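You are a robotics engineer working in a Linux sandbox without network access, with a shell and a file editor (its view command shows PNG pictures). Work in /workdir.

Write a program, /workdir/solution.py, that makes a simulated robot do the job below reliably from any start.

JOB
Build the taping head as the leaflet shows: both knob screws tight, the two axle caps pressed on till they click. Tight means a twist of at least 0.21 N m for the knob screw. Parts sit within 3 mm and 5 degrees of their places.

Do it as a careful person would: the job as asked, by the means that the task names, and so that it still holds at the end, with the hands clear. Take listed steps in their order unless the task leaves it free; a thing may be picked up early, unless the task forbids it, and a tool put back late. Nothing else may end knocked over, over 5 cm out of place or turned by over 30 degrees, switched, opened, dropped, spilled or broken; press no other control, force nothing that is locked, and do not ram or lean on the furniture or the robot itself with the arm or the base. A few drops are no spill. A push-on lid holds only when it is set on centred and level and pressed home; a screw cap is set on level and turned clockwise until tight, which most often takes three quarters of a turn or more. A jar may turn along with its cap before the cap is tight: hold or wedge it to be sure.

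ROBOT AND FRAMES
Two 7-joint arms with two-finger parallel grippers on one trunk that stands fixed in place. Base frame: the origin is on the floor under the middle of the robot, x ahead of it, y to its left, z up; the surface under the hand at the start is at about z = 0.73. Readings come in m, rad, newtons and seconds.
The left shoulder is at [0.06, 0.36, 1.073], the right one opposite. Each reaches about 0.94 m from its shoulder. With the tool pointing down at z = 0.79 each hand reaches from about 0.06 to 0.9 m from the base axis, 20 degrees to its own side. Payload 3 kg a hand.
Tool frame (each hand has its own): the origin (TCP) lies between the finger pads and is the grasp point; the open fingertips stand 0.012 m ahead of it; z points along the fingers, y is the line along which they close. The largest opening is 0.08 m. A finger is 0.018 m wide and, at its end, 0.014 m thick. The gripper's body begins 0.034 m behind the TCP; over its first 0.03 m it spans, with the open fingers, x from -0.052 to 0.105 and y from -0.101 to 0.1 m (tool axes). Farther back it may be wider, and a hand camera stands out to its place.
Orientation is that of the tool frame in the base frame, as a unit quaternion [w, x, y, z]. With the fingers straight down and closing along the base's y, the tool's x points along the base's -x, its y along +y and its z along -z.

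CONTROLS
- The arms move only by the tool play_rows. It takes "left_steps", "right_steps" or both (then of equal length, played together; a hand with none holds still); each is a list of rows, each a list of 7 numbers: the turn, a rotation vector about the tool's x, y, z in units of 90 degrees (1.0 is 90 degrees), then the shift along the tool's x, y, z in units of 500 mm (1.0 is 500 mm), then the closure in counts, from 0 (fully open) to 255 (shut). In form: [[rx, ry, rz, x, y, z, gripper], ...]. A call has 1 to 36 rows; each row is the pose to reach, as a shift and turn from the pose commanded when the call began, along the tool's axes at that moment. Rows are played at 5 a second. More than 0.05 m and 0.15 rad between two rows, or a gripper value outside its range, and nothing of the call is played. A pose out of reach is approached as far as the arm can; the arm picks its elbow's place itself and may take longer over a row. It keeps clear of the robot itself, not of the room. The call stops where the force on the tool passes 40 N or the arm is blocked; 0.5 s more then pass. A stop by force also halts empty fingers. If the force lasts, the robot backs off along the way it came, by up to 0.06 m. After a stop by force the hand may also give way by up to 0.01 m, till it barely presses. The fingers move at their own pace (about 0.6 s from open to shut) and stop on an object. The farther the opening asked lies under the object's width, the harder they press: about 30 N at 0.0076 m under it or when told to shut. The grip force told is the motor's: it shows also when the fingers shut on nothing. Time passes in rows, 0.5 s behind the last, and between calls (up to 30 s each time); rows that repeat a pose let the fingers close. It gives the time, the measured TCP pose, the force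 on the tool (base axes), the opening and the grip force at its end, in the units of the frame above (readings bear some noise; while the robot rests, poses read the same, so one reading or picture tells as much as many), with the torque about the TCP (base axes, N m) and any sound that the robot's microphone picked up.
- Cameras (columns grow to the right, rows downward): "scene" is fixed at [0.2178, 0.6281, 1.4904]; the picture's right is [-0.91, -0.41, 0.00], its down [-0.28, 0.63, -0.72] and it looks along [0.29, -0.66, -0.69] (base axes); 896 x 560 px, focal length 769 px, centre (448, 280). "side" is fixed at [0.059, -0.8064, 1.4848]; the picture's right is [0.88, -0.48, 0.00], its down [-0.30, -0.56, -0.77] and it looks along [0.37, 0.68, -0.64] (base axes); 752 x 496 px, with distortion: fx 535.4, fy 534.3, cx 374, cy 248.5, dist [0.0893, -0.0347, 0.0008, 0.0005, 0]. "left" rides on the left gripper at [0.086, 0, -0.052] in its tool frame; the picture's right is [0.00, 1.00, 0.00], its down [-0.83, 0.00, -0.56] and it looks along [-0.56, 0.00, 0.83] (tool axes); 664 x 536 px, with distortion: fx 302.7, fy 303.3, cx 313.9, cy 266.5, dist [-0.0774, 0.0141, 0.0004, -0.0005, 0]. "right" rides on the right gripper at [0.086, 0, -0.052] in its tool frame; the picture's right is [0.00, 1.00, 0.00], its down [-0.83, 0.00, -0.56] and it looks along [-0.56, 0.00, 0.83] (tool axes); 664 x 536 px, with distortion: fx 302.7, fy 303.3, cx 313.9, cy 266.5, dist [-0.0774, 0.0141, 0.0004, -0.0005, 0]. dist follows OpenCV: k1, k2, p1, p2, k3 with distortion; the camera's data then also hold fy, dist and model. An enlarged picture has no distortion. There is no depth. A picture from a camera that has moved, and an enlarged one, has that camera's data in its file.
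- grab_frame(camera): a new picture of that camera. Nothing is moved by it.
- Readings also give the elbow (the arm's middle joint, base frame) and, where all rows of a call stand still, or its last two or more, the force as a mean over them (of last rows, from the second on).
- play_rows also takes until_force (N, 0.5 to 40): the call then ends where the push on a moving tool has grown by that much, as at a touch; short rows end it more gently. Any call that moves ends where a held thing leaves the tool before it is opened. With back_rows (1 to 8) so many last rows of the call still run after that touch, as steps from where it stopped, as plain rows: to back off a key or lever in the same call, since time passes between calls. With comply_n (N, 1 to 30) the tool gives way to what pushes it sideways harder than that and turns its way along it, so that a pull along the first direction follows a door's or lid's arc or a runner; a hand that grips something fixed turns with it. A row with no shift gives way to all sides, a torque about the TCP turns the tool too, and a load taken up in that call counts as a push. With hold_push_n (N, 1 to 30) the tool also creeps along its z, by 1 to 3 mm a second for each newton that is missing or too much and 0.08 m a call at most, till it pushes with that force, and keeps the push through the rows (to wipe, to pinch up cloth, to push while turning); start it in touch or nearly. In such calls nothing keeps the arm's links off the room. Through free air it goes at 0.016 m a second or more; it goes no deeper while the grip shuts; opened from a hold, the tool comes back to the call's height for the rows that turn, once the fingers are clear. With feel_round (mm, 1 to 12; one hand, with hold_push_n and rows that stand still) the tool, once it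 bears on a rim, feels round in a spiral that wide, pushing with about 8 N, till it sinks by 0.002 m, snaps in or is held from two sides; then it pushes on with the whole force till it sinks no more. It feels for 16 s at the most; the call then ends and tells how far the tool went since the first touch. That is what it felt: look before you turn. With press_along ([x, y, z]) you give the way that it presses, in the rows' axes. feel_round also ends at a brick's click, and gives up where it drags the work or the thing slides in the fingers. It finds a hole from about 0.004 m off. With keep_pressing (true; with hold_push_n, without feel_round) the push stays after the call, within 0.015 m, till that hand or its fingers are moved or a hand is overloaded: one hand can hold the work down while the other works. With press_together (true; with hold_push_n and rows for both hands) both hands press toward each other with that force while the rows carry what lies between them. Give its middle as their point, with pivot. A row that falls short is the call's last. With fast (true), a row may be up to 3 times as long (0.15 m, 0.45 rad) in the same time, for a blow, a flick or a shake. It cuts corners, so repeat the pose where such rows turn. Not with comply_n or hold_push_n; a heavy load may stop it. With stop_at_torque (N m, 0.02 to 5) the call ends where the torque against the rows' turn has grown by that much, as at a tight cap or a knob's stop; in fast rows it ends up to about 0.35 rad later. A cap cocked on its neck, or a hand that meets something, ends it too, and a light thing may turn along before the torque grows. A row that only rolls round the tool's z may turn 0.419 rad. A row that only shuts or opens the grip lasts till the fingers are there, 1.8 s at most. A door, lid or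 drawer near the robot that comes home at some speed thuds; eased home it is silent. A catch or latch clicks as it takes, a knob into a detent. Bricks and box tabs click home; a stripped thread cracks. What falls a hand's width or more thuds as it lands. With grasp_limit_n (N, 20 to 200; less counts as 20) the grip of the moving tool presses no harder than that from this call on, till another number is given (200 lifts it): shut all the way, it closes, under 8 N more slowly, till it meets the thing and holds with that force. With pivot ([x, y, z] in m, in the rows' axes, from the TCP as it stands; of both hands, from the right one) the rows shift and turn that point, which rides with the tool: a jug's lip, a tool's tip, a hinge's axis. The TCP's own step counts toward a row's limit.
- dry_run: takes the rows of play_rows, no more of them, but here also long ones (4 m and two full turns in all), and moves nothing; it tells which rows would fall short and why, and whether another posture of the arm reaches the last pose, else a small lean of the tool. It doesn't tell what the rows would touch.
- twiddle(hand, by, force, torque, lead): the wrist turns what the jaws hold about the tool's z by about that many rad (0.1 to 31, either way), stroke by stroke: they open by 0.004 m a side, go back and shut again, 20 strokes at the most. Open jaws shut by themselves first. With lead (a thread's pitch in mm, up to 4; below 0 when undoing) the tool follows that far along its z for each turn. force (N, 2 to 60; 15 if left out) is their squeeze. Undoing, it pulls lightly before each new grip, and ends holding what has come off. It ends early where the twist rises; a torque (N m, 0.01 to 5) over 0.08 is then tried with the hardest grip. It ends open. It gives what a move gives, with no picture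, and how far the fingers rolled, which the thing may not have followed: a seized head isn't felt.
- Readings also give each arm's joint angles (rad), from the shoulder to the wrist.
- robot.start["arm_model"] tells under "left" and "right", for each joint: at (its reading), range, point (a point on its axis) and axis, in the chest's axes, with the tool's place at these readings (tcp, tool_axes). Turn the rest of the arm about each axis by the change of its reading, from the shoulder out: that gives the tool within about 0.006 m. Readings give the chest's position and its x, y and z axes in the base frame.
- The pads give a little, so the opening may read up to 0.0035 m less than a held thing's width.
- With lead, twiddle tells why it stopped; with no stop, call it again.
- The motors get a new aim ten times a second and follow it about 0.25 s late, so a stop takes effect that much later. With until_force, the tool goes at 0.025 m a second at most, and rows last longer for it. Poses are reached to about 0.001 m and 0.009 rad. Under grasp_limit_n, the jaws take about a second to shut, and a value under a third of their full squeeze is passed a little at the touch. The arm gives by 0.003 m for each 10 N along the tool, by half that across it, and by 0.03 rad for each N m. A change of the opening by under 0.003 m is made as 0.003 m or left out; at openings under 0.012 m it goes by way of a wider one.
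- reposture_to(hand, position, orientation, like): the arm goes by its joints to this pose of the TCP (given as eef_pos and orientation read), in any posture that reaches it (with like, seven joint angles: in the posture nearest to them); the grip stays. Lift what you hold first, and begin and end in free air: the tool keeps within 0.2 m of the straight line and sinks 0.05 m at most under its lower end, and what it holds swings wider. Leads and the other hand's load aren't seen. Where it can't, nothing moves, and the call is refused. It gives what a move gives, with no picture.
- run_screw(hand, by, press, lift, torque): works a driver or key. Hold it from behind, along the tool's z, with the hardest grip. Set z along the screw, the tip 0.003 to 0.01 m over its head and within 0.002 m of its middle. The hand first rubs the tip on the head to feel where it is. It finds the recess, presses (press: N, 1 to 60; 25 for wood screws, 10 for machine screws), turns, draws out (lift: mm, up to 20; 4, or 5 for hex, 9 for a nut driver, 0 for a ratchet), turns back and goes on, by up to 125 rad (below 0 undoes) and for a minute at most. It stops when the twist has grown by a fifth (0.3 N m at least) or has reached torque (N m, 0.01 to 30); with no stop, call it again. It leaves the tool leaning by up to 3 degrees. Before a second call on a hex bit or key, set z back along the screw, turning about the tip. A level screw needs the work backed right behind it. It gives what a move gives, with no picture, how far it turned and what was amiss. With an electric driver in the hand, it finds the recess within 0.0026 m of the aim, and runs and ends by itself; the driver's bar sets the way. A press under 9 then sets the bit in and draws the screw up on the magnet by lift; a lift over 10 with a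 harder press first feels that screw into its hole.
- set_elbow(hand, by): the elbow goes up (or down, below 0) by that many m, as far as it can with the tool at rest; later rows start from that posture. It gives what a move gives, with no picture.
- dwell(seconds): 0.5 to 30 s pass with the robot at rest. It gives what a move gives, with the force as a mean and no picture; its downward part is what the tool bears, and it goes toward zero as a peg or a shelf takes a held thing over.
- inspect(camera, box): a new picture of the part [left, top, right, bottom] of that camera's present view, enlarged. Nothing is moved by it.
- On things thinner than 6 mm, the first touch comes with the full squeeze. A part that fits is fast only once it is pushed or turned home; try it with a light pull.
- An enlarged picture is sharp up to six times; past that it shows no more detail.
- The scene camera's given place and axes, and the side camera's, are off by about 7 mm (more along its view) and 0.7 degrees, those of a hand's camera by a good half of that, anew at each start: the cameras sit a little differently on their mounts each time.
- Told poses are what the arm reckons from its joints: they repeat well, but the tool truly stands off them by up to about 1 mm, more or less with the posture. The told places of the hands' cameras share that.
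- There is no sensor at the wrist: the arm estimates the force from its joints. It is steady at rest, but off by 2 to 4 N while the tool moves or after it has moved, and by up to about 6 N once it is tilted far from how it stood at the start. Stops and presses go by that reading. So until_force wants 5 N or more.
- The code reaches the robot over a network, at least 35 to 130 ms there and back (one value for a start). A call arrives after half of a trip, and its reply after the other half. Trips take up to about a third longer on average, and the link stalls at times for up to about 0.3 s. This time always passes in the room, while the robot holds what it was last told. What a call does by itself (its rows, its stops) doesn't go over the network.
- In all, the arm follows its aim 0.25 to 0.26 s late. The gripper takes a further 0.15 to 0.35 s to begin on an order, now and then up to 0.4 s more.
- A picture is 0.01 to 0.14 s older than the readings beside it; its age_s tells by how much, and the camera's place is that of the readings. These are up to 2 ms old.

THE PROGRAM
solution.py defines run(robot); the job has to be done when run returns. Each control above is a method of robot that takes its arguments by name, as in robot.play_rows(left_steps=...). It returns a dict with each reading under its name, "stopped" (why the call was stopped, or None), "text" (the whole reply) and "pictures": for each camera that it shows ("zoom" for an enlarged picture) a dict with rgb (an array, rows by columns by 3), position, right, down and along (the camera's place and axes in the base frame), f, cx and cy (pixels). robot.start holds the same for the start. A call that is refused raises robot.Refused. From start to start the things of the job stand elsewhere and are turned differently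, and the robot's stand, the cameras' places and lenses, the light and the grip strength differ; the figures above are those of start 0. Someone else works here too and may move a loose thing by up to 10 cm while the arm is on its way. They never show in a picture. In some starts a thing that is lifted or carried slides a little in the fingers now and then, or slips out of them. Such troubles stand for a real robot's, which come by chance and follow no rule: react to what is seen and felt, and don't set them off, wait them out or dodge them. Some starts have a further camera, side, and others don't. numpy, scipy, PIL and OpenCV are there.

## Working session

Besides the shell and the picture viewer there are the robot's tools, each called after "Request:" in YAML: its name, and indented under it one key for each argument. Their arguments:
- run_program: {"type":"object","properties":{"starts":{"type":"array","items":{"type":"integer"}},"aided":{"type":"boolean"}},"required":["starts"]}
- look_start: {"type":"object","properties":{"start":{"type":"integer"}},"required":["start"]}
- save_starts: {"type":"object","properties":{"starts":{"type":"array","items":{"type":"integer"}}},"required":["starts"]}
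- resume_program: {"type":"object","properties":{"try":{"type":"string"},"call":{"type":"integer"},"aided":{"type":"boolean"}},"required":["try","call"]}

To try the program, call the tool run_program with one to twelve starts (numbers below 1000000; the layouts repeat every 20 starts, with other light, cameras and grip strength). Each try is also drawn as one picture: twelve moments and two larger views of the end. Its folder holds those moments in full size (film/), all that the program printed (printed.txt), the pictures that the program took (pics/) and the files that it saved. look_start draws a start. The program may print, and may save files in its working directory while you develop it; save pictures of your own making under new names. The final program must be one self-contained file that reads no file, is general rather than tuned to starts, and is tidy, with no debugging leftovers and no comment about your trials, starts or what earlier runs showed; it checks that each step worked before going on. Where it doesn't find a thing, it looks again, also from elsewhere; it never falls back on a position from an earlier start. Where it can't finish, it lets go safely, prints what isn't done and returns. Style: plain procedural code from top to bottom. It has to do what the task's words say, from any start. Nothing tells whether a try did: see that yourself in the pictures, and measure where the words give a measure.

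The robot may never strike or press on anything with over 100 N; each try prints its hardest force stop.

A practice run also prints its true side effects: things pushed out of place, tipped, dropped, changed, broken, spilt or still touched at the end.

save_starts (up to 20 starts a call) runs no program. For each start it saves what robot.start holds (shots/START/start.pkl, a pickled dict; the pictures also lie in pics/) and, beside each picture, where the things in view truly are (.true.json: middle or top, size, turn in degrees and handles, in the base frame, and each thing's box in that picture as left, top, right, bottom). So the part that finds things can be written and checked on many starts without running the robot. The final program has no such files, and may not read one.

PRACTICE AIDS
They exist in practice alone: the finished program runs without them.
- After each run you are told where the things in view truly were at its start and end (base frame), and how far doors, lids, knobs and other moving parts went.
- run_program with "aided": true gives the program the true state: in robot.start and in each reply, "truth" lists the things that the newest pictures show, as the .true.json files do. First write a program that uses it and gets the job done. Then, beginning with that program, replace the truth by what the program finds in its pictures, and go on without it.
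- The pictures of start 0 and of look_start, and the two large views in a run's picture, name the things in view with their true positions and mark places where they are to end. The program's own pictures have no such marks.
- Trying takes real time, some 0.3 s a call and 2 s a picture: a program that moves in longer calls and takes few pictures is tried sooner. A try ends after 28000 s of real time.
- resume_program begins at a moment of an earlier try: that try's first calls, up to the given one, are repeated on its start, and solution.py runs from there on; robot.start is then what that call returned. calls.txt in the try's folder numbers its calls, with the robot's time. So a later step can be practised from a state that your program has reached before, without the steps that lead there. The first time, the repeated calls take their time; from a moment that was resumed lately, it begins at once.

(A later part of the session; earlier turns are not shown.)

Request:
run_program:
  starts: [160,161,162,163,165,171,144,168]
  aided: true

```text
start 160: the program ran to its end; ended at 1763 s after 1017 calls; force stops 1, the hardest at 40 N; side effects: none; picture: runs/039_start160/film.png
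truly, at the start (base frame, m): head frame middle [0.445, -0.008, 0.778], turned -85.0 degrees; spacer sleeve middle [0.491, 0.192, 0.764], turned -99.0 degrees; spacer sleeve middle [0.689, 0.316, 0.764], turned 137.0 degrees; guide roller middle [0.421, 0.236, 0.763], turned 148.0 degrees; guide roller middle [0.336, -0.032, 0.763], turned -83.0 degrees; guide roller middle [0.335, 0.174, 0.763], turned 112.0 degrees; wiper roller middle [0.649, 0.198, 0.763], turned -75.0 degrees; press roller middle [0.58, 0.057, 0.758], turned -97.0 degrees; flanged bush middle [0.321, -0.161, 0.739], turned 178.0 degrees; flanged bush middle [0.415, 0.152, 0.739], turned -76.0 degrees; tape chute middle [0.466, 0.263, 0.763], turned -85.0 degrees; cover plate middle [0.455, -0.454, 0.746], turned -92.0 degrees; knob screw middle [0.648, -0.326, 0.74], turned -102.0 degrees; knob screw middle [0.575, -0.257, 0.74], turned 71.0 degrees; axle cap middle [0.512, -0.185, 0.738], turned 26.0 degrees; axle cap middle [0.583, -0.485, 0.738], turned -34.0 degrees
truly, at the end (base frame, m): head frame middle [0.444, -0.009, 0.778], turned -84.0 degrees; spacer sleeve middle [0.387, 0.084, 0.777], turned -119.0 degrees; spacer sleeve middle [0.501, -0.102, 0.777], turned 96.0 degrees; guide roller middle [0.433, 0.047, 0.776], turned 180.0 degrees; guide roller middle [0.487, 0.007, 0.776], turned 6.0 degrees; guide roller middle [0.478, 0.083, 0.776], turned 103.0 degrees; wiper roller middle [0.415, -0.104, 0.776], turned -82.0 degrees; press roller middle [0.458, -0.051, 0.777], turned 149.0 degrees; flanged bush middle [0.458, -0.052, 0.752], turned -177.0 degrees; flanged bush middle [0.458, -0.052, 0.801], turned -55.0 degrees; tape chute middle [0.4, -0.011, 0.776], turned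 -85.0 degrees; cover plate middle [0.445, -0.009, 0.826], turned -85.0 degrees; knob screw middle [0.501, -0.102, 0.821], turned 159.0 degrees; knob screw middle [0.387, 0.084, 0.821], turned 158.0 degrees; axle cap middle [0.415, -0.104, 0.825], turned 29.0 degrees; axle cap middle [0.458, -0.052, 0.825], turned -33.0 degrees

start 161: the program ran to its end; ended at 527 s after 325 calls; force stops 0; side effects: none; picture: runs/039_start161/film.png
truly, at the start (base frame, m): head frame middle [0.442, -0.011, 0.778], turned 91.0 degrees; spacer sleeve middle [0.423, 0.381, 0.764], turned -168.0 degrees; spacer sleeve middle [0.567, 0.071, 0.764], turned 18.0 degrees; guide roller middle [0.554, 0.25, 0.763], turned 62.0 degrees; guide roller middle [0.603, -0.039, 0.763], turned -14.0 degrees; guide roller middle [0.703, 0.214, 0.763], turned 39.0 degrees; wiper roller middle [0.454, 0.325, 0.763], turned -173.0 degrees; press roller middle [0.478, 0.174, 0.758], turned 20.0 degrees; flanged bush middle [0.337, 0.025, 0.739], turned 26.0 degrees; flanged bush middle [0.367, 0.151, 0.739], turned -102.0 degrees; tape chute middle [0.348, 0.257, 0.763], turned 26.0 degrees; cover plate middle [0.376, -0.314, 0.746], turned -92.0 degrees; knob screw middle [0.542, -0.243, 0.74], turned -42.0 degrees; knob screw middle [0.575, -0.201, 0.74], turned -151.0 degrees; axle cap middle [0.599, 0.014, 0.738], turned 147.0 degrees; axle cap middle [0.461, -0.163, 0.738], turned -30.0 degrees
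truly, at the end (base frame, m): head frame middle [0.442, -0.011, 0.778], turned 91.0 degrees; spacer sleeve middle [0.423, 0.381, 0.764], turned -168.0 degrees; spacer sleeve middle [0.567, 0.071, 0.764], turned 18.0 degrees; guide roller middle [0.554, 0.25, 0.763], turned 62.0 degrees; guide roller middle [0.603, -0.039, 0.763], turned -14.0 degrees; guide roller middle [0.703, 0.214, 0.763], turned 39.0 degrees; wiper roller middle [0.454, 0.325, 0.763], turned -173.0 degrees; press roller middle [0.431, 0.033, 0.777], turned -11.0 degrees; flanged bush middle [0.431, 0.033, 0.752], turned -39.0 degrees; flanged bush middle [0.672, -0.214, 0.745], turned -92.0 degrees; tape chute middle [0.348, 0.257, 0.763], turned 26.0 degrees; cover plate middle [0.376, -0.314, 0.746], turned -92.0 degrees; knob screw middle [0.542, -0.243, 0.74], turned -42.0 degrees; knob screw middle [0.596, -0.602, 0.74], turned 161.0 degrees; axle cap middle [0.599, 0.014, 0.738], turned 147.0 degrees; axle cap middle [0.461, -0.163, 0.738], turned -30.0 degrees
Stopped: no way was found to take the upper flanged bush to its place.
Not fitted: upper flanged bush, guide roller, guide roller, guide roller, wiper roller, tape chute, spacer sleeve, spacer sleeve, cover plate, knob screw, knob screw, axle cap, axle cap

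start 162: the program ran to its end; ended at 1563 s after 917 calls; force stops 0; side effects: none; picture: runs/039_start162/film.png
truly, at the start (base frame, m): head frame middle [0.401, -0.081, 0.778], turned -87.0 degrees; spacer sleeve middle [0.511, -0.221, 0.764], turned -172.0 degrees; spacer sleeve middle [0.56, 0.131, 0.764], turned -13.0 degrees; guide roller middle [0.41, 0.148, 0.763], turned -124.0 degrees; guide roller middle [0.539, -0.021, 0.763], turned -128.0 degrees; guide roller middle [0.254, 0.141, 0.763], turned -73.0 degrees; wiper roller middle [0.265, 0.228, 0.763], turned -46.0 degrees; press roller middle [0.466, 0.238, 0.758], turned 113.0 degrees; flanged bush middle [0.482, 0.104, 0.739], turned 131.0 degrees; flanged bush middle [0.288, 0.091, 0.739], turned -80.0 degrees; tape chute middle [0.267, -0.051, 0.763], turned -104.0 degrees; cover plate middle [0.311, -0.401, 0.746], turned -97.0 degrees; knob screw middle [0.539, -0.16, 0.74], turned 59.0 degrees; knob screw middle [0.438, -0.266, 0.74], turned -169.0 degrees; axle cap middle [0.522, -0.31, 0.738], turned -166.0 degrees; axle cap middle [0.411, -0.552, 0.738], turned -36.0 degrees
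truly, at the end (base frame, m): head frame middle [0.4, -0.082, 0.778], turned -87.0 degrees; spacer sleeve middle [0.453, -0.177, 0.777], turned -121.0 degrees; spacer sleeve middle [0.347, 0.013, 0.777], turned -60.0 degrees; guide roller middle [0.437, 0.008, 0.776], turned -133.0 degrees; guide roller middle [0.443, -0.068, 0.776], turned 175.0 degrees; guide roller middle [0.391, -0.026, 0.776], turned -178.0 degrees; wiper roller middle [0.367, -0.176, 0.776], turned 78.0 degrees; press roller middle [0.412, -0.126, 0.777], turned 50.0 degrees; flanged bush middle [0.413, -0.126, 0.752], turned 37.0 degrees; flanged bush middle [0.412, -0.126, 0.801], turned -86.0 degrees; tape chute middle [0.355, -0.082, 0.776], turned -87.0 degrees; cover plate middle [0.4, -0.083, 0.826], turned -87.0 degrees; knob screw middle [0.346, 0.013, 0.821], turned 149.0 degrees; knob screw middle [0.453, -0.177, 0.821], turned -83.0 degrees; axle cap middle [0.367, -0.176, 0.825], turned -172.0 degrees; axle cap middle [0.412, -0.125, 0.825], turned 34.0 degrees

start 163: the program ran to its end; ended at 2181 s after 1351 calls; force stops 0; side effects: none; picture: runs/039_start163/film.png
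truly, at the start (base frame, m): head frame middle [0.65, -0.05, 0.778], turned -90.0 degrees; spacer sleeve middle [0.782, 0.264, 0.764], turned -68.0 degrees; spacer sleeve middle [0.728, 0.175, 0.764], turned 151.0 degrees; guide roller middle [0.639, 0.257, 0.763], turned 127.0 degrees; guide roller middle [0.534, 0.052, 0.763], turned -9.0 degrees; guide roller middle [0.581, 0.185, 0.763], turned -4.0 degrees; wiper roller middle [0.576, 0.109, 0.763], turned -162.0 degrees; press roller middle [0.553, 0.272, 0.758], turned -41.0 degrees; flanged bush middle [0.711, 0.392, 0.739], turned 153.0 degrees; flanged bush middle [0.63, 0.207, 0.739], turned -94.0 degrees; tape chute middle [0.68, 0.105, 0.763], turned 10.0 degrees; cover plate middle [0.601, -0.327, 0.746], turned -90.0 degrees; knob screw middle [0.537, -0.046, 0.74], turned 179.0 degrees; knob screw middle [0.745, -0.118, 0.74], turned -90.0 degrees; axle cap middle [0.829, -0.217, 0.738], turned -50.0 degrees; axle cap middle [0.502, -0.315, 0.738], turned -44.0 degrees
truly, at the end (base frame, m): head frame middle [0.653, -0.052, 0.778], turned -91.0 degrees; spacer sleeve middle [0.7, -0.151, 0.777], turned -110.0 degrees; spacer sleeve middle [0.607, 0.046, 0.777], turned 141.0 degrees; guide roller middle [0.648, 0.004, 0.776], turned 8.0 degrees; guide roller middle [0.698, -0.041, 0.776], turned 44.0 degrees; guide roller middle [0.697, 0.035, 0.776], turned -23.0 degrees; wiper roller middle [0.614, -0.144, 0.776], turned -136.0 degrees; press roller middle [0.663, -0.096, 0.777], turned -159.0 degrees; flanged bush middle [0.663, -0.096, 0.752], turned -138.0 degrees; flanged bush middle [0.663, -0.096, 0.801], turned 173.0 degrees; tape chute middle [0.609, -0.05, 0.776], turned -91.0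 degrees; cover plate middle [0.654, -0.053, 0.826], turned -91.0 degrees; knob screw middle [0.7, -0.151, 0.821], turned -79.0 degrees; knob screw middle [0.607, 0.047, 0.821], turned 17.0 degrees; axle cap middle [0.614, -0.143, 0.825], turned -120.0 degrees; axle cap middle [0.663, -0.096, 0.825], turned -29.0 degrees

start 165: the program ran to its end; ended at 1753 s after 1040 calls; force stops 0; side effects: none; picture: runs/039_start165/film.png
truly, at the start (base frame, m): head frame middle [0.56, -0.11, 0.778], turned 87.0 degrees; spacer sleeve middle [0.567, 0.215, 0.764], turned -45.0 degrees; spacer sleeve middle [0.472, 0.141, 0.764], turned 78.0 degrees; guide roller middle [0.399, -0.222, 0.763], turned -106.0 degrees; guide roller middle [0.415, -0.133, 0.763], turned -122.0 degrees; guide roller middle [0.548, 0.075, 0.763], turned 122.0 degrees; wiper roller middle [0.543, 0.135, 0.763], turned -56.0 degrees; press roller middle [0.643, 0.054, 0.758], turned 76.0 degrees; flanged bush middle [0.44, 0.249, 0.739], turned -101.0 degrees; flanged bush middle [0.459, 0.076, 0.739], turned -57.0 degrees; tape chute middle [0.538, 0.315, 0.763], turned 135.0 degrees; cover plate middle [0.457, -0.408, 0.746], turned -102.0 degrees; knob screw middle [0.701, -0.243, 0.74], turned 12.0 degrees; knob screw middle [0.706, -0.437, 0.74], turned 77.0 degrees; axle cap middle [0.608, -0.272, 0.738], turned 174.0 degrees; axle cap middle [0.669, -0.475, 0.738], turned 69.0 degrees
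truly, at the end (base frame, m): head frame middle [0.56, -0.11, 0.778], turned 87.0 degrees; spacer sleeve middle [0.603, -0.21, 0.777], turned -45.0 degrees; spacer sleeve middle [0.517, -0.01, 0.777], turned 155.0 degrees; guide roller middle [0.514, -0.196, 0.776], turned -91.0 degrees; guide roller middle [0.516, -0.12, 0.776], turned -159.0 degrees; guide roller middle [0.564, -0.166, 0.776], turned -52.0 degrees; wiper roller middle [0.602, -0.02, 0.776], turned -102.0 degrees; press roller middle [0.553, -0.066, 0.777], turned 65.0 degrees; flanged bush middle [0.552, -0.066, 0.752], turned -97.0 degrees; flanged bush middle [0.552, -0.066, 0.801], turned -15.0 degrees; tape chute middle [0.604, -0.114, 0.776], turned -93.0 degrees; cover plate middle [0.56, -0.11, 0.826], turned 87.0 degrees; knob screw middle [0.603, -0.21, 0.821], turned 101.0 degrees; knob screw middle [0.517, -0.01, 0.821], turned 166.0 degrees; axle cap middle [0.602, -0.02, 0.825], turned 116.0 degrees; axle cap middle [0.552, -0.066, 0.825], turned 149.0 degrees

start 171: the program ran to its end; ended at 1820 s after 1021 calls; force stops 0; side effects: none; picture: runs/039_start171/film.png
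truly, at the start (base frame, m): head frame middle [0.503, -0.069, 0.778], turned 90.0 degrees; spacer sleeve middle [0.639, 0.373, 0.764], turned -95.0 degrees; spacer sleeve middle [0.674, 0.198, 0.764], turned 110.0 degrees; guide roller middle [0.596, 0.14, 0.763], turned 13.0 degrees; guide roller middle [0.423, 0.263, 0.763], turned -63.0 degrees; guide roller middle [0.697, 0.252, 0.763], turned 146.0 degrees; wiper roller middle [0.654, -0.026, 0.763], turned -62.0 degrees; press roller middle [0.407, 0.318, 0.758], turned 179.0 degrees; flanged bush middle [0.383, -0.019, 0.739], turned 6.0 degrees; flanged bush middle [0.474, 0.093, 0.739], turned -76.0 degrees; tape chute middle [0.378, 0.047, 0.763], turned -40.0 degrees; cover plate middle [0.411, -0.367, 0.746], turned -95.0 degrees; knob screw middle [0.641, -0.146, 0.74], turned -13.0 degrees; knob screw middle [0.414, -0.126, 0.74], turned 5.0 degrees; axle cap middle [0.66, -0.303, 0.738], turned 40.0 degrees; axle cap middle [0.673, -0.438, 0.738], turned -34.0 degrees
truly, at the end (base frame, m): head frame middle [0.502, -0.069, 0.778], turned 90.0 degrees; spacer sleeve middle [0.454, 0.029, 0.777], turned -125.0 degrees; spacer sleeve middle [0.551, -0.166, 0.777], turned 76.0 degrees; guide roller middle [0.461, -0.157, 0.776], turned -17.0 degrees; guide roller middle [0.458, -0.081, 0.776], turned -93.0 degrees; guide roller middle [0.508, -0.125, 0.776], turned 74.0 degrees; wiper roller middle [0.54, 0.024, 0.776], turned 23.0 degrees; press roller middle [0.492, -0.025, 0.777], turned 136.0 degrees; flanged bush middle [0.492, -0.025, 0.752], turned 51.0 degrees; flanged bush middle [0.492, -0.025, 0.801], turned -37.0 degrees; tape chute middle [0.547, -0.071, 0.776], turned 90.0 degrees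; cover plate middle [0.503, -0.068, 0.826], turned 90.0 degrees; knob screw middle [0.551, -0.167, 0.821], turned -65.0 degrees; knob screw middle [0.454, 0.029, 0.821], turned -25.0 degrees; axle cap middle [0.492, -0.025, 0.825], turned 113.0 degrees; axle cap middle [0.54, 0.023, 0.825], turned 10.0 degrees

start 144: the program ran to its end; ended at 1713 s after 951 calls; force stops 0; side effects: none; picture: runs/039_start144/film.png
truly, at the start (base frame, m): head frame middle [0.585, -0.044, 0.778], turned 82.0 degrees; spacer sleeve middle [0.529, 0.116, 0.764], turned 45.0 degrees; spacer sleeve middle [0.397, 0.321, 0.764], turned 113.0 degrees; guide roller middle [0.372, 0.223, 0.763], turned 67.0 degrees; guide roller middle [0.443, -0.155, 0.763], turned -118.0 degrees; guide roller middle [0.527, 0.185, 0.763], turned -168.0 degrees; wiper roller middle [0.608, 0.298, 0.763], turned 139.0 degrees; press roller middle [0.615, 0.217, 0.758], turned -106.0 degrees; flanged bush middle [0.461, 0.155, 0.739], turned -25.0 degrees; flanged bush middle [0.377, 0.108, 0.739], turned -78.0 degrees; tape chute middle [0.453, -0.022, 0.763], turned -51.0 degrees; cover plate middle [0.441, -0.349, 0.746], turned -89.0 degrees; knob screw middle [0.387, -0.168, 0.74], turned 58.0 degrees; knob screw middle [0.673, -0.372, 0.74], turned -39.0 degrees; axle cap middle [0.428, 0.052, 0.738], turned -136.0 degrees; axle cap middle [0.379, -0.056, 0.738], turned -148.0 degrees
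truly, at the end (base frame, m): head frame middle [0.58, -0.068, 0.778], turned 82.0 degrees; spacer sleeve middle [0.547, 0.036, 0.777], turned 137.0 degrees; spacer sleeve middle [0.613, -0.171, 0.777], turned 95.0 degrees; guide roller middle [0.534, -0.073, 0.776], turned 56.0 degrees; guide roller middle [0.525, -0.149, 0.776], turned -102.0 degrees; guide roller middle [0.577, -0.124, 0.776], turned 139.0 degrees; wiper roller middle [0.63, 0.018, 0.776], turned -133.0 degrees; press roller middle [0.576, -0.023, 0.777], turned -145.0 degrees; flanged bush middle [0.576, -0.023, 0.752], turned 29.0 degrees; flanged bush middle [0.576, -0.023, 0.801], turned -73.0 degrees; tape chute middle [0.623, -0.077, 0.776], turned 82.0 degrees; cover plate middle [0.579, -0.068, 0.826], turned 81.0 degrees; knob screw middle [0.613, -0.172, 0.821], turned 158.0 degrees; knob screw middle [0.546, 0.036, 0.821], turned -47.0 degrees; axle cap middle [0.631, 0.017, 0.825], turned -167.0 degrees; axle cap middle [0.576, -0.023, 0.825], turned -158.0 degrees

start 168: the program ran to its end; ended at 1725 s after 996 calls; force stops 0; side effects: none; picture: runs/039_start168/film.png
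truly, at the start (base frame, m): head frame middle [0.382, -0.18, 0.778], turned -87.0 degrees; spacer sleeve middle [0.466, 0.079, 0.764], turned -73.0 degrees; spacer sleeve middle [0.516, 0.026, 0.764], turned -171.0 degrees; guide roller middle [0.51, -0.26, 0.763], turned 22.0 degrees; guide roller middle [0.598, 0.15, 0.763], turned -156.0 degrees; guide roller middle [0.529, -0.159, 0.763], turned -42.0 degrees; wiper roller middle [0.32, 0.221, 0.763], turned 1.0 degrees; press roller middle [0.306, 0.037, 0.758], turned 2.0 degrees; flanged bush middle [0.435, 0.014, 0.739], turned 37.0 degrees; flanged bush middle [0.241, 0.115, 0.739], turned -81.0 degrees; tape chute middle [0.269, -0.037, 0.763], turned 79.0 degrees; cover plate middle [0.307, -0.54, 0.746], turned 94.0 degrees; knob screw middle [0.423, -0.471, 0.74], turned -13.0 degrees; knob screw middle [0.555, -0.474, 0.74], turned -76.0 degrees; axle cap middle [0.522, -0.404, 0.738], turned 39.0 degrees; axle cap middle [0.277, -0.219, 0.738], turned 115.0 degrees
truly, at the end (base frame, m): head frame middle [0.381, -0.181, 0.778], turned -88.0 degrees; spacer sleeve middle [0.433, -0.277, 0.777], turned 31.0 degrees; guide roller middle [0.373, -0.125, 0.776], turned 83.0 degrees; guide roller middle [0.419, -0.091, 0.776], turned 171.0 degrees; guide roller middle [0.424, -0.167, 0.776], turned -22.0 degrees; wiper roller middle [0.347, -0.274, 0.776], turned -109.0 degrees; press roller middle [0.393, -0.224, 0.777], turned -9.0 degrees; flanged bush middle [0.393, -0.224, 0.752], turned 70.0 degrees; flanged bush middle [0.393, -0.224, 0.801], turned -6.0 degrees; tape chute middle [0.336, -0.181, 0.776], turned -88.0 degrees; cover plate middle [0.381, -0.181, 0.826], turned -88.0 degrees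; knob screw middle [0.433, -0.276, 0.821], turned -162.0 degrees; knob screw middle [0.329, -0.085, 0.821], turned 74.0 degrees; axle cap middle [0.347, -0.274, 0.825], turned -4.0 degrees; axle cap middle [0.393, -0.224, 0.825], turned -162.0 degrees; screw rack middle [0.465, -0.44, 0.745], turned -90.0 degrees
```

```bash
cd /workdir; ls; ls runs | tail -15; grep -E "FOREARM|HOVER|leant|set_elbow|REFUSED" runs/039_start*/log.txt | cut -c1-220 | head -60
```

```text
dev
pics
runs
shots
solution.py
src
start0
037_start164
037_start165
037_start167
037_start171
038_start163
038_start164
039_start144
039_start160
039_start161
039_start162
039_start163
039_start165
039_start168
039_start171
x135
runs/039_start144/log.txt:[279 389s]   set_elbow {'hand': 'left', 'by': 0.3} | left hand out of reach, approached as far as the arm can: row 1 | F [0.4, 0.6, -0.8] M [0.07, 0.21, 0.29] gap 0.023 z 0.9226
runs/039_start144/log.txt:[829 1370s]  set_elbow {'hand': 'right', 'by': 0.3} | right hand out of reach, approached as far as the arm can: row 1 | F [-1.4, 1.6, -0.8] M [-0.18, -0.17, -0.07] gap 0.0386 z 0.8751
runs/039_start144/log.txt:[829 1370s]  HOVER right True 0.032 [ 0.6682 -0.3666  0.7499]y-215t25.0
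runs/039_start160/log.txt:[906 1476s]   set_elbow {'hand': 'right', 'by': 0.3} | right hand out of reach, approached as far as the arm can: row 1 | F [1.5, 1.7, -3.6] M [-0.23, -0.05, -0.2] gap 0.0268 z 0.8928
runs/039_start162/log.txt:[596 850s]   set_elbow {'hand': 'left', 'by': 0.3} | left hand out of reach, approached as far as the arm can: row 1 | F [-3.0, 1.2, -0.5] M [0.13, -0.06, 0.32] gap 0.0209 z 0.9289
runs/039_start162/log.txt:[660 935s]   set_elbow {'hand': 'right', 'by': 0.3} | right hand out of reach, approached as far as the arm can: row 1 | F [-0.6, -0.9, -0.4] M [0.17, 0.01, -0.15] gap 0.0266 z 0.8964
runs/039_start163/log.txt:[318 480s]   set_elbow {'hand': 'left', 'by': 0.3} | left hand out of reach, approached as far as the arm can: row 1 | F [1.6, -1.6, -0.1] M [0.18, 0.15, 0.02] gap 0.0 z 0.8754
runs/039_start163/log.txt:[318 480s]   HOVER left True 0.029 [0.8689 0.0216 0.7707]y-180t40.0
runs/039_start163/log.txt:[320 484s]   play_rows {'until_force': 6} | the left forearm leant on something, up to 12 N / stopped in row 8 (left hand): the arm was blocked; the commanded pose is now the measured one | F [0
runs/039_start163/log.txt:[320 484s]   FOREARM left 0.034 LEANT [0.8694 0.0221 0.7757]y-180t40.2
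runs/039_start163/log.txt:[379 607s]  set_elbow {'hand': 'left', 'by': 0.3} | left hand out of reach, approached as far as the arm can: row 1 | F [1.3, -2.0, -0.5] M [0.2, 0.06, 0.05] gap 0.0422 z 0.8746
runs/039_start163/log.txt:[379 607s]  HOVER left True 0.017 [0.8492 0.0194 0.7488]y-178t35.0
runs/039_start163/log.txt:[385 612s]   play_rows {'until_force': 10} | the left forearm leant on something, up to 34 N / stopped in row 9 (left hand): the arm was blocked; the commanded pose is now the measured one | F [
runs/039_start163/log.txt:[385 612s]   FOREARM left 0.031 LEANT [0.8512 0.0191 0.764 ]y-177t35.5
runs/039_start163/log.txt:[386 613s]  FOREARM left 0.031 LEANT [0.8513 0.0191 0.764 ]y-177t35.5
runs/039_start163/log.txt:[387 616s]  FOREARM left 0.132 LEANT [0.8512 0.0192 0.874 ]y-177t35.4
runs/039_start163/log.txt:[425 692s]  set_elbow {'hand': 'left', 'by': 0.3} | left hand out of reach, approached as far as the arm can: row 1 | F [1.5, -1.5, 0.3] M [0.2, 0.14, 0.06] gap 0.0423 z 0.8754
runs/039_start163/log.txt:[425 692s]  HOVER left True 0.036 [0.831  0.0224 0.7492]y-194t25.0
runs/039_start163/log.txt:[1253 2053s] FOREARM right 0.023  [ 0.8773 -0.2333  0.7665]y-183t30.7
runs/039_start163/log.txt:[1254 2054s] FOREARM right 0.023  [ 0.8773 -0.2333  0.7665]y-183t30.7
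runs/039_start163/log.txt:[1302 2120s]  set_elbow {'hand': 'right', 'by': 0.3} | right hand out of reach, approached as far as the arm can: row 1 | F [0.8, 1.0, -0.7] M [-0.12, -0.09, -0.14] gap 0.0299 z 0.8754
runs/039_start163/log.txt:[1302 2120s]  HOVER right True 0.029 [ 0.8362 -0.2299  0.7459]y-7t15.0
runs/039_start165/log.txt:[386 551s]  set_elbow {'hand': 'right', 'by': 0.3} | right hand out of reach, approached as far as the arm can: row 1 | F [-1.6, 0.0, 0.3] M [-0.22, -0.5, 0.19] gap 0.0672 z 0.8725
runs/039_start165/log.txt:[386 551s]  HOVER right True 0.022 [ 0.7161 -0.0633  0.7483]y-32t0.0
runs/039_start165/log.txt:[435 621s]   set_elbow {'hand': 'right', 'by': 0.3} | right hand out of reach, approached as far as the arm can: row 1 | F [-0.2, -0.5, -2.9] M [0.19, -0.04, 0.06] gap 0.0228 z 0.9264
runs/039_start165/log.txt:[435 621s]   HOVER right True 0.034 [ 0.5668 -0.17    0.7992]y-224t44.7
runs/039_start165/log.txt:[829 1230s]  set_elbow {'hand': 'right', 'by': 0.3} | right hand out of reach, approached as far as the arm can: row 1 | F [-0.7, -0.2, 0.9] M [-0.09, -0.12, 0.03] gap 0.0418 z 0.8763
runs/039_start165/log.txt:[829 1230s]  HOVER right True 0.027 [ 0.6925 -0.2512  0.7498]y8t20.0
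runs/039_start168/log.txt:[857 1494s]   set_elbow {'hand': 'right', 'by': 0.3} | right hand out of reach, approached as far as the arm can: row 1 | F [-0.3, -0.3, -2.1] M [-0.06, -0.12, 0.16] gap 0.0 z 0.8752
runs/039_start168/log.txt:[899 1576s]  set_elbow {'hand': 'right', 'by': 0.3} | right hand out of reach, approached as far as the arm can: row 1 | F [-1.0, -1.2, -1.1] M [0.09, -0.14, 0.23] gap 0.03 z 0.8755
runs/039_start168/log.txt:[899 1576s]  HOVER right True 0.015 [ 0.6021 -0.1427  0.7467]y9t25.0
runs/039_start168/log.txt:[905 1582s]   FOREARM right 0.016  [ 0.6028 -0.1423  0.7463]y10t24.7
runs/039_start168/log.txt:[906 1583s]   FOREARM right 0.016  [ 0.6028 -0.1423  0.7463]y10t24.7
runs/039_start171/log.txt:[263 362s]  set_elbow {'hand': 'right', 'by': 0.3} | right hand out of reach, approached as far as the arm can: row 1 | F [2.2, -0.2, 0.7] M [0.05, 0.3, -0.03] gap 0.042 z 0.878
runs/039_start171/log.txt:[263 362s]  HOVER right False -0.011 [ 0.634  -0.1448  0.75  ]y-30t20.0
runs/039_start171/log.txt:[270 375s]  set_elbow {'hand': 'right', 'by': 0.3} | right hand out of reach, approached as far as the arm can: row 1 | F [1.3, 0.6, 0.1] M [0.03, 0.21, -0.11] gap 0.042 z 0.876
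runs/039_start171/log.txt:[270 375s]  HOVER right True 0.011 [ 0.6322 -0.1438  0.7504]y-225t0.0
runs/039_start171/log.txt:[275 379s]   FOREARM right 0.022  [ 0.6323 -0.1431  0.7777]y-223t1.0
runs/039_start171/log.txt:[276 382s]   FOREARM right 0.009  [ 0.6322 -0.1433  0.7506]y-223t1.0
runs/039_start171/log.txt:[277 383s]   FOREARM right 0.009  [ 0.6322 -0.1433  0.7506]y-223t0.9
runs/039_start171/log.txt:[358 527s]     set_elbow {'hand': 'right', 'by': 0.3} | right hand out of reach, approached as far as the arm can: row 1 | F [0.8, -0.8, 2.1] M [0.12, 0.21, 0.01] gap 0.0 z 0.8769
runs/039_start171/log.txt:[358 527s]     HOVER right True 0.03 [ 0.6542 -0.1949  0.7675]y-220t10.0
runs/039_start171/log.txt:[551 866s]  set_elbow {'hand': 'right', 'by': 0.3} | right hand out of reach, approached as far as the arm can: row 1 | F [1.9, 1.7, 1.2] M [-0.13, 0.25, -0.23] gap 0.0763 z 0.8759
runs/039_start171/log.txt:[551 866s]  HOVER right True 0.03 [0.6506 0.1196 0.7459]y-269t0.4
runs/039_start171/log.txt:[866 1558s] FOREARM right 0.024  [ 0.7071 -0.0305  0.7637]y8t26.9
runs/039_start171/log.txt:[867 1560s] FOREARM right 0.022  [ 0.7079 -0.0317  0.7624]y8t26.9
```

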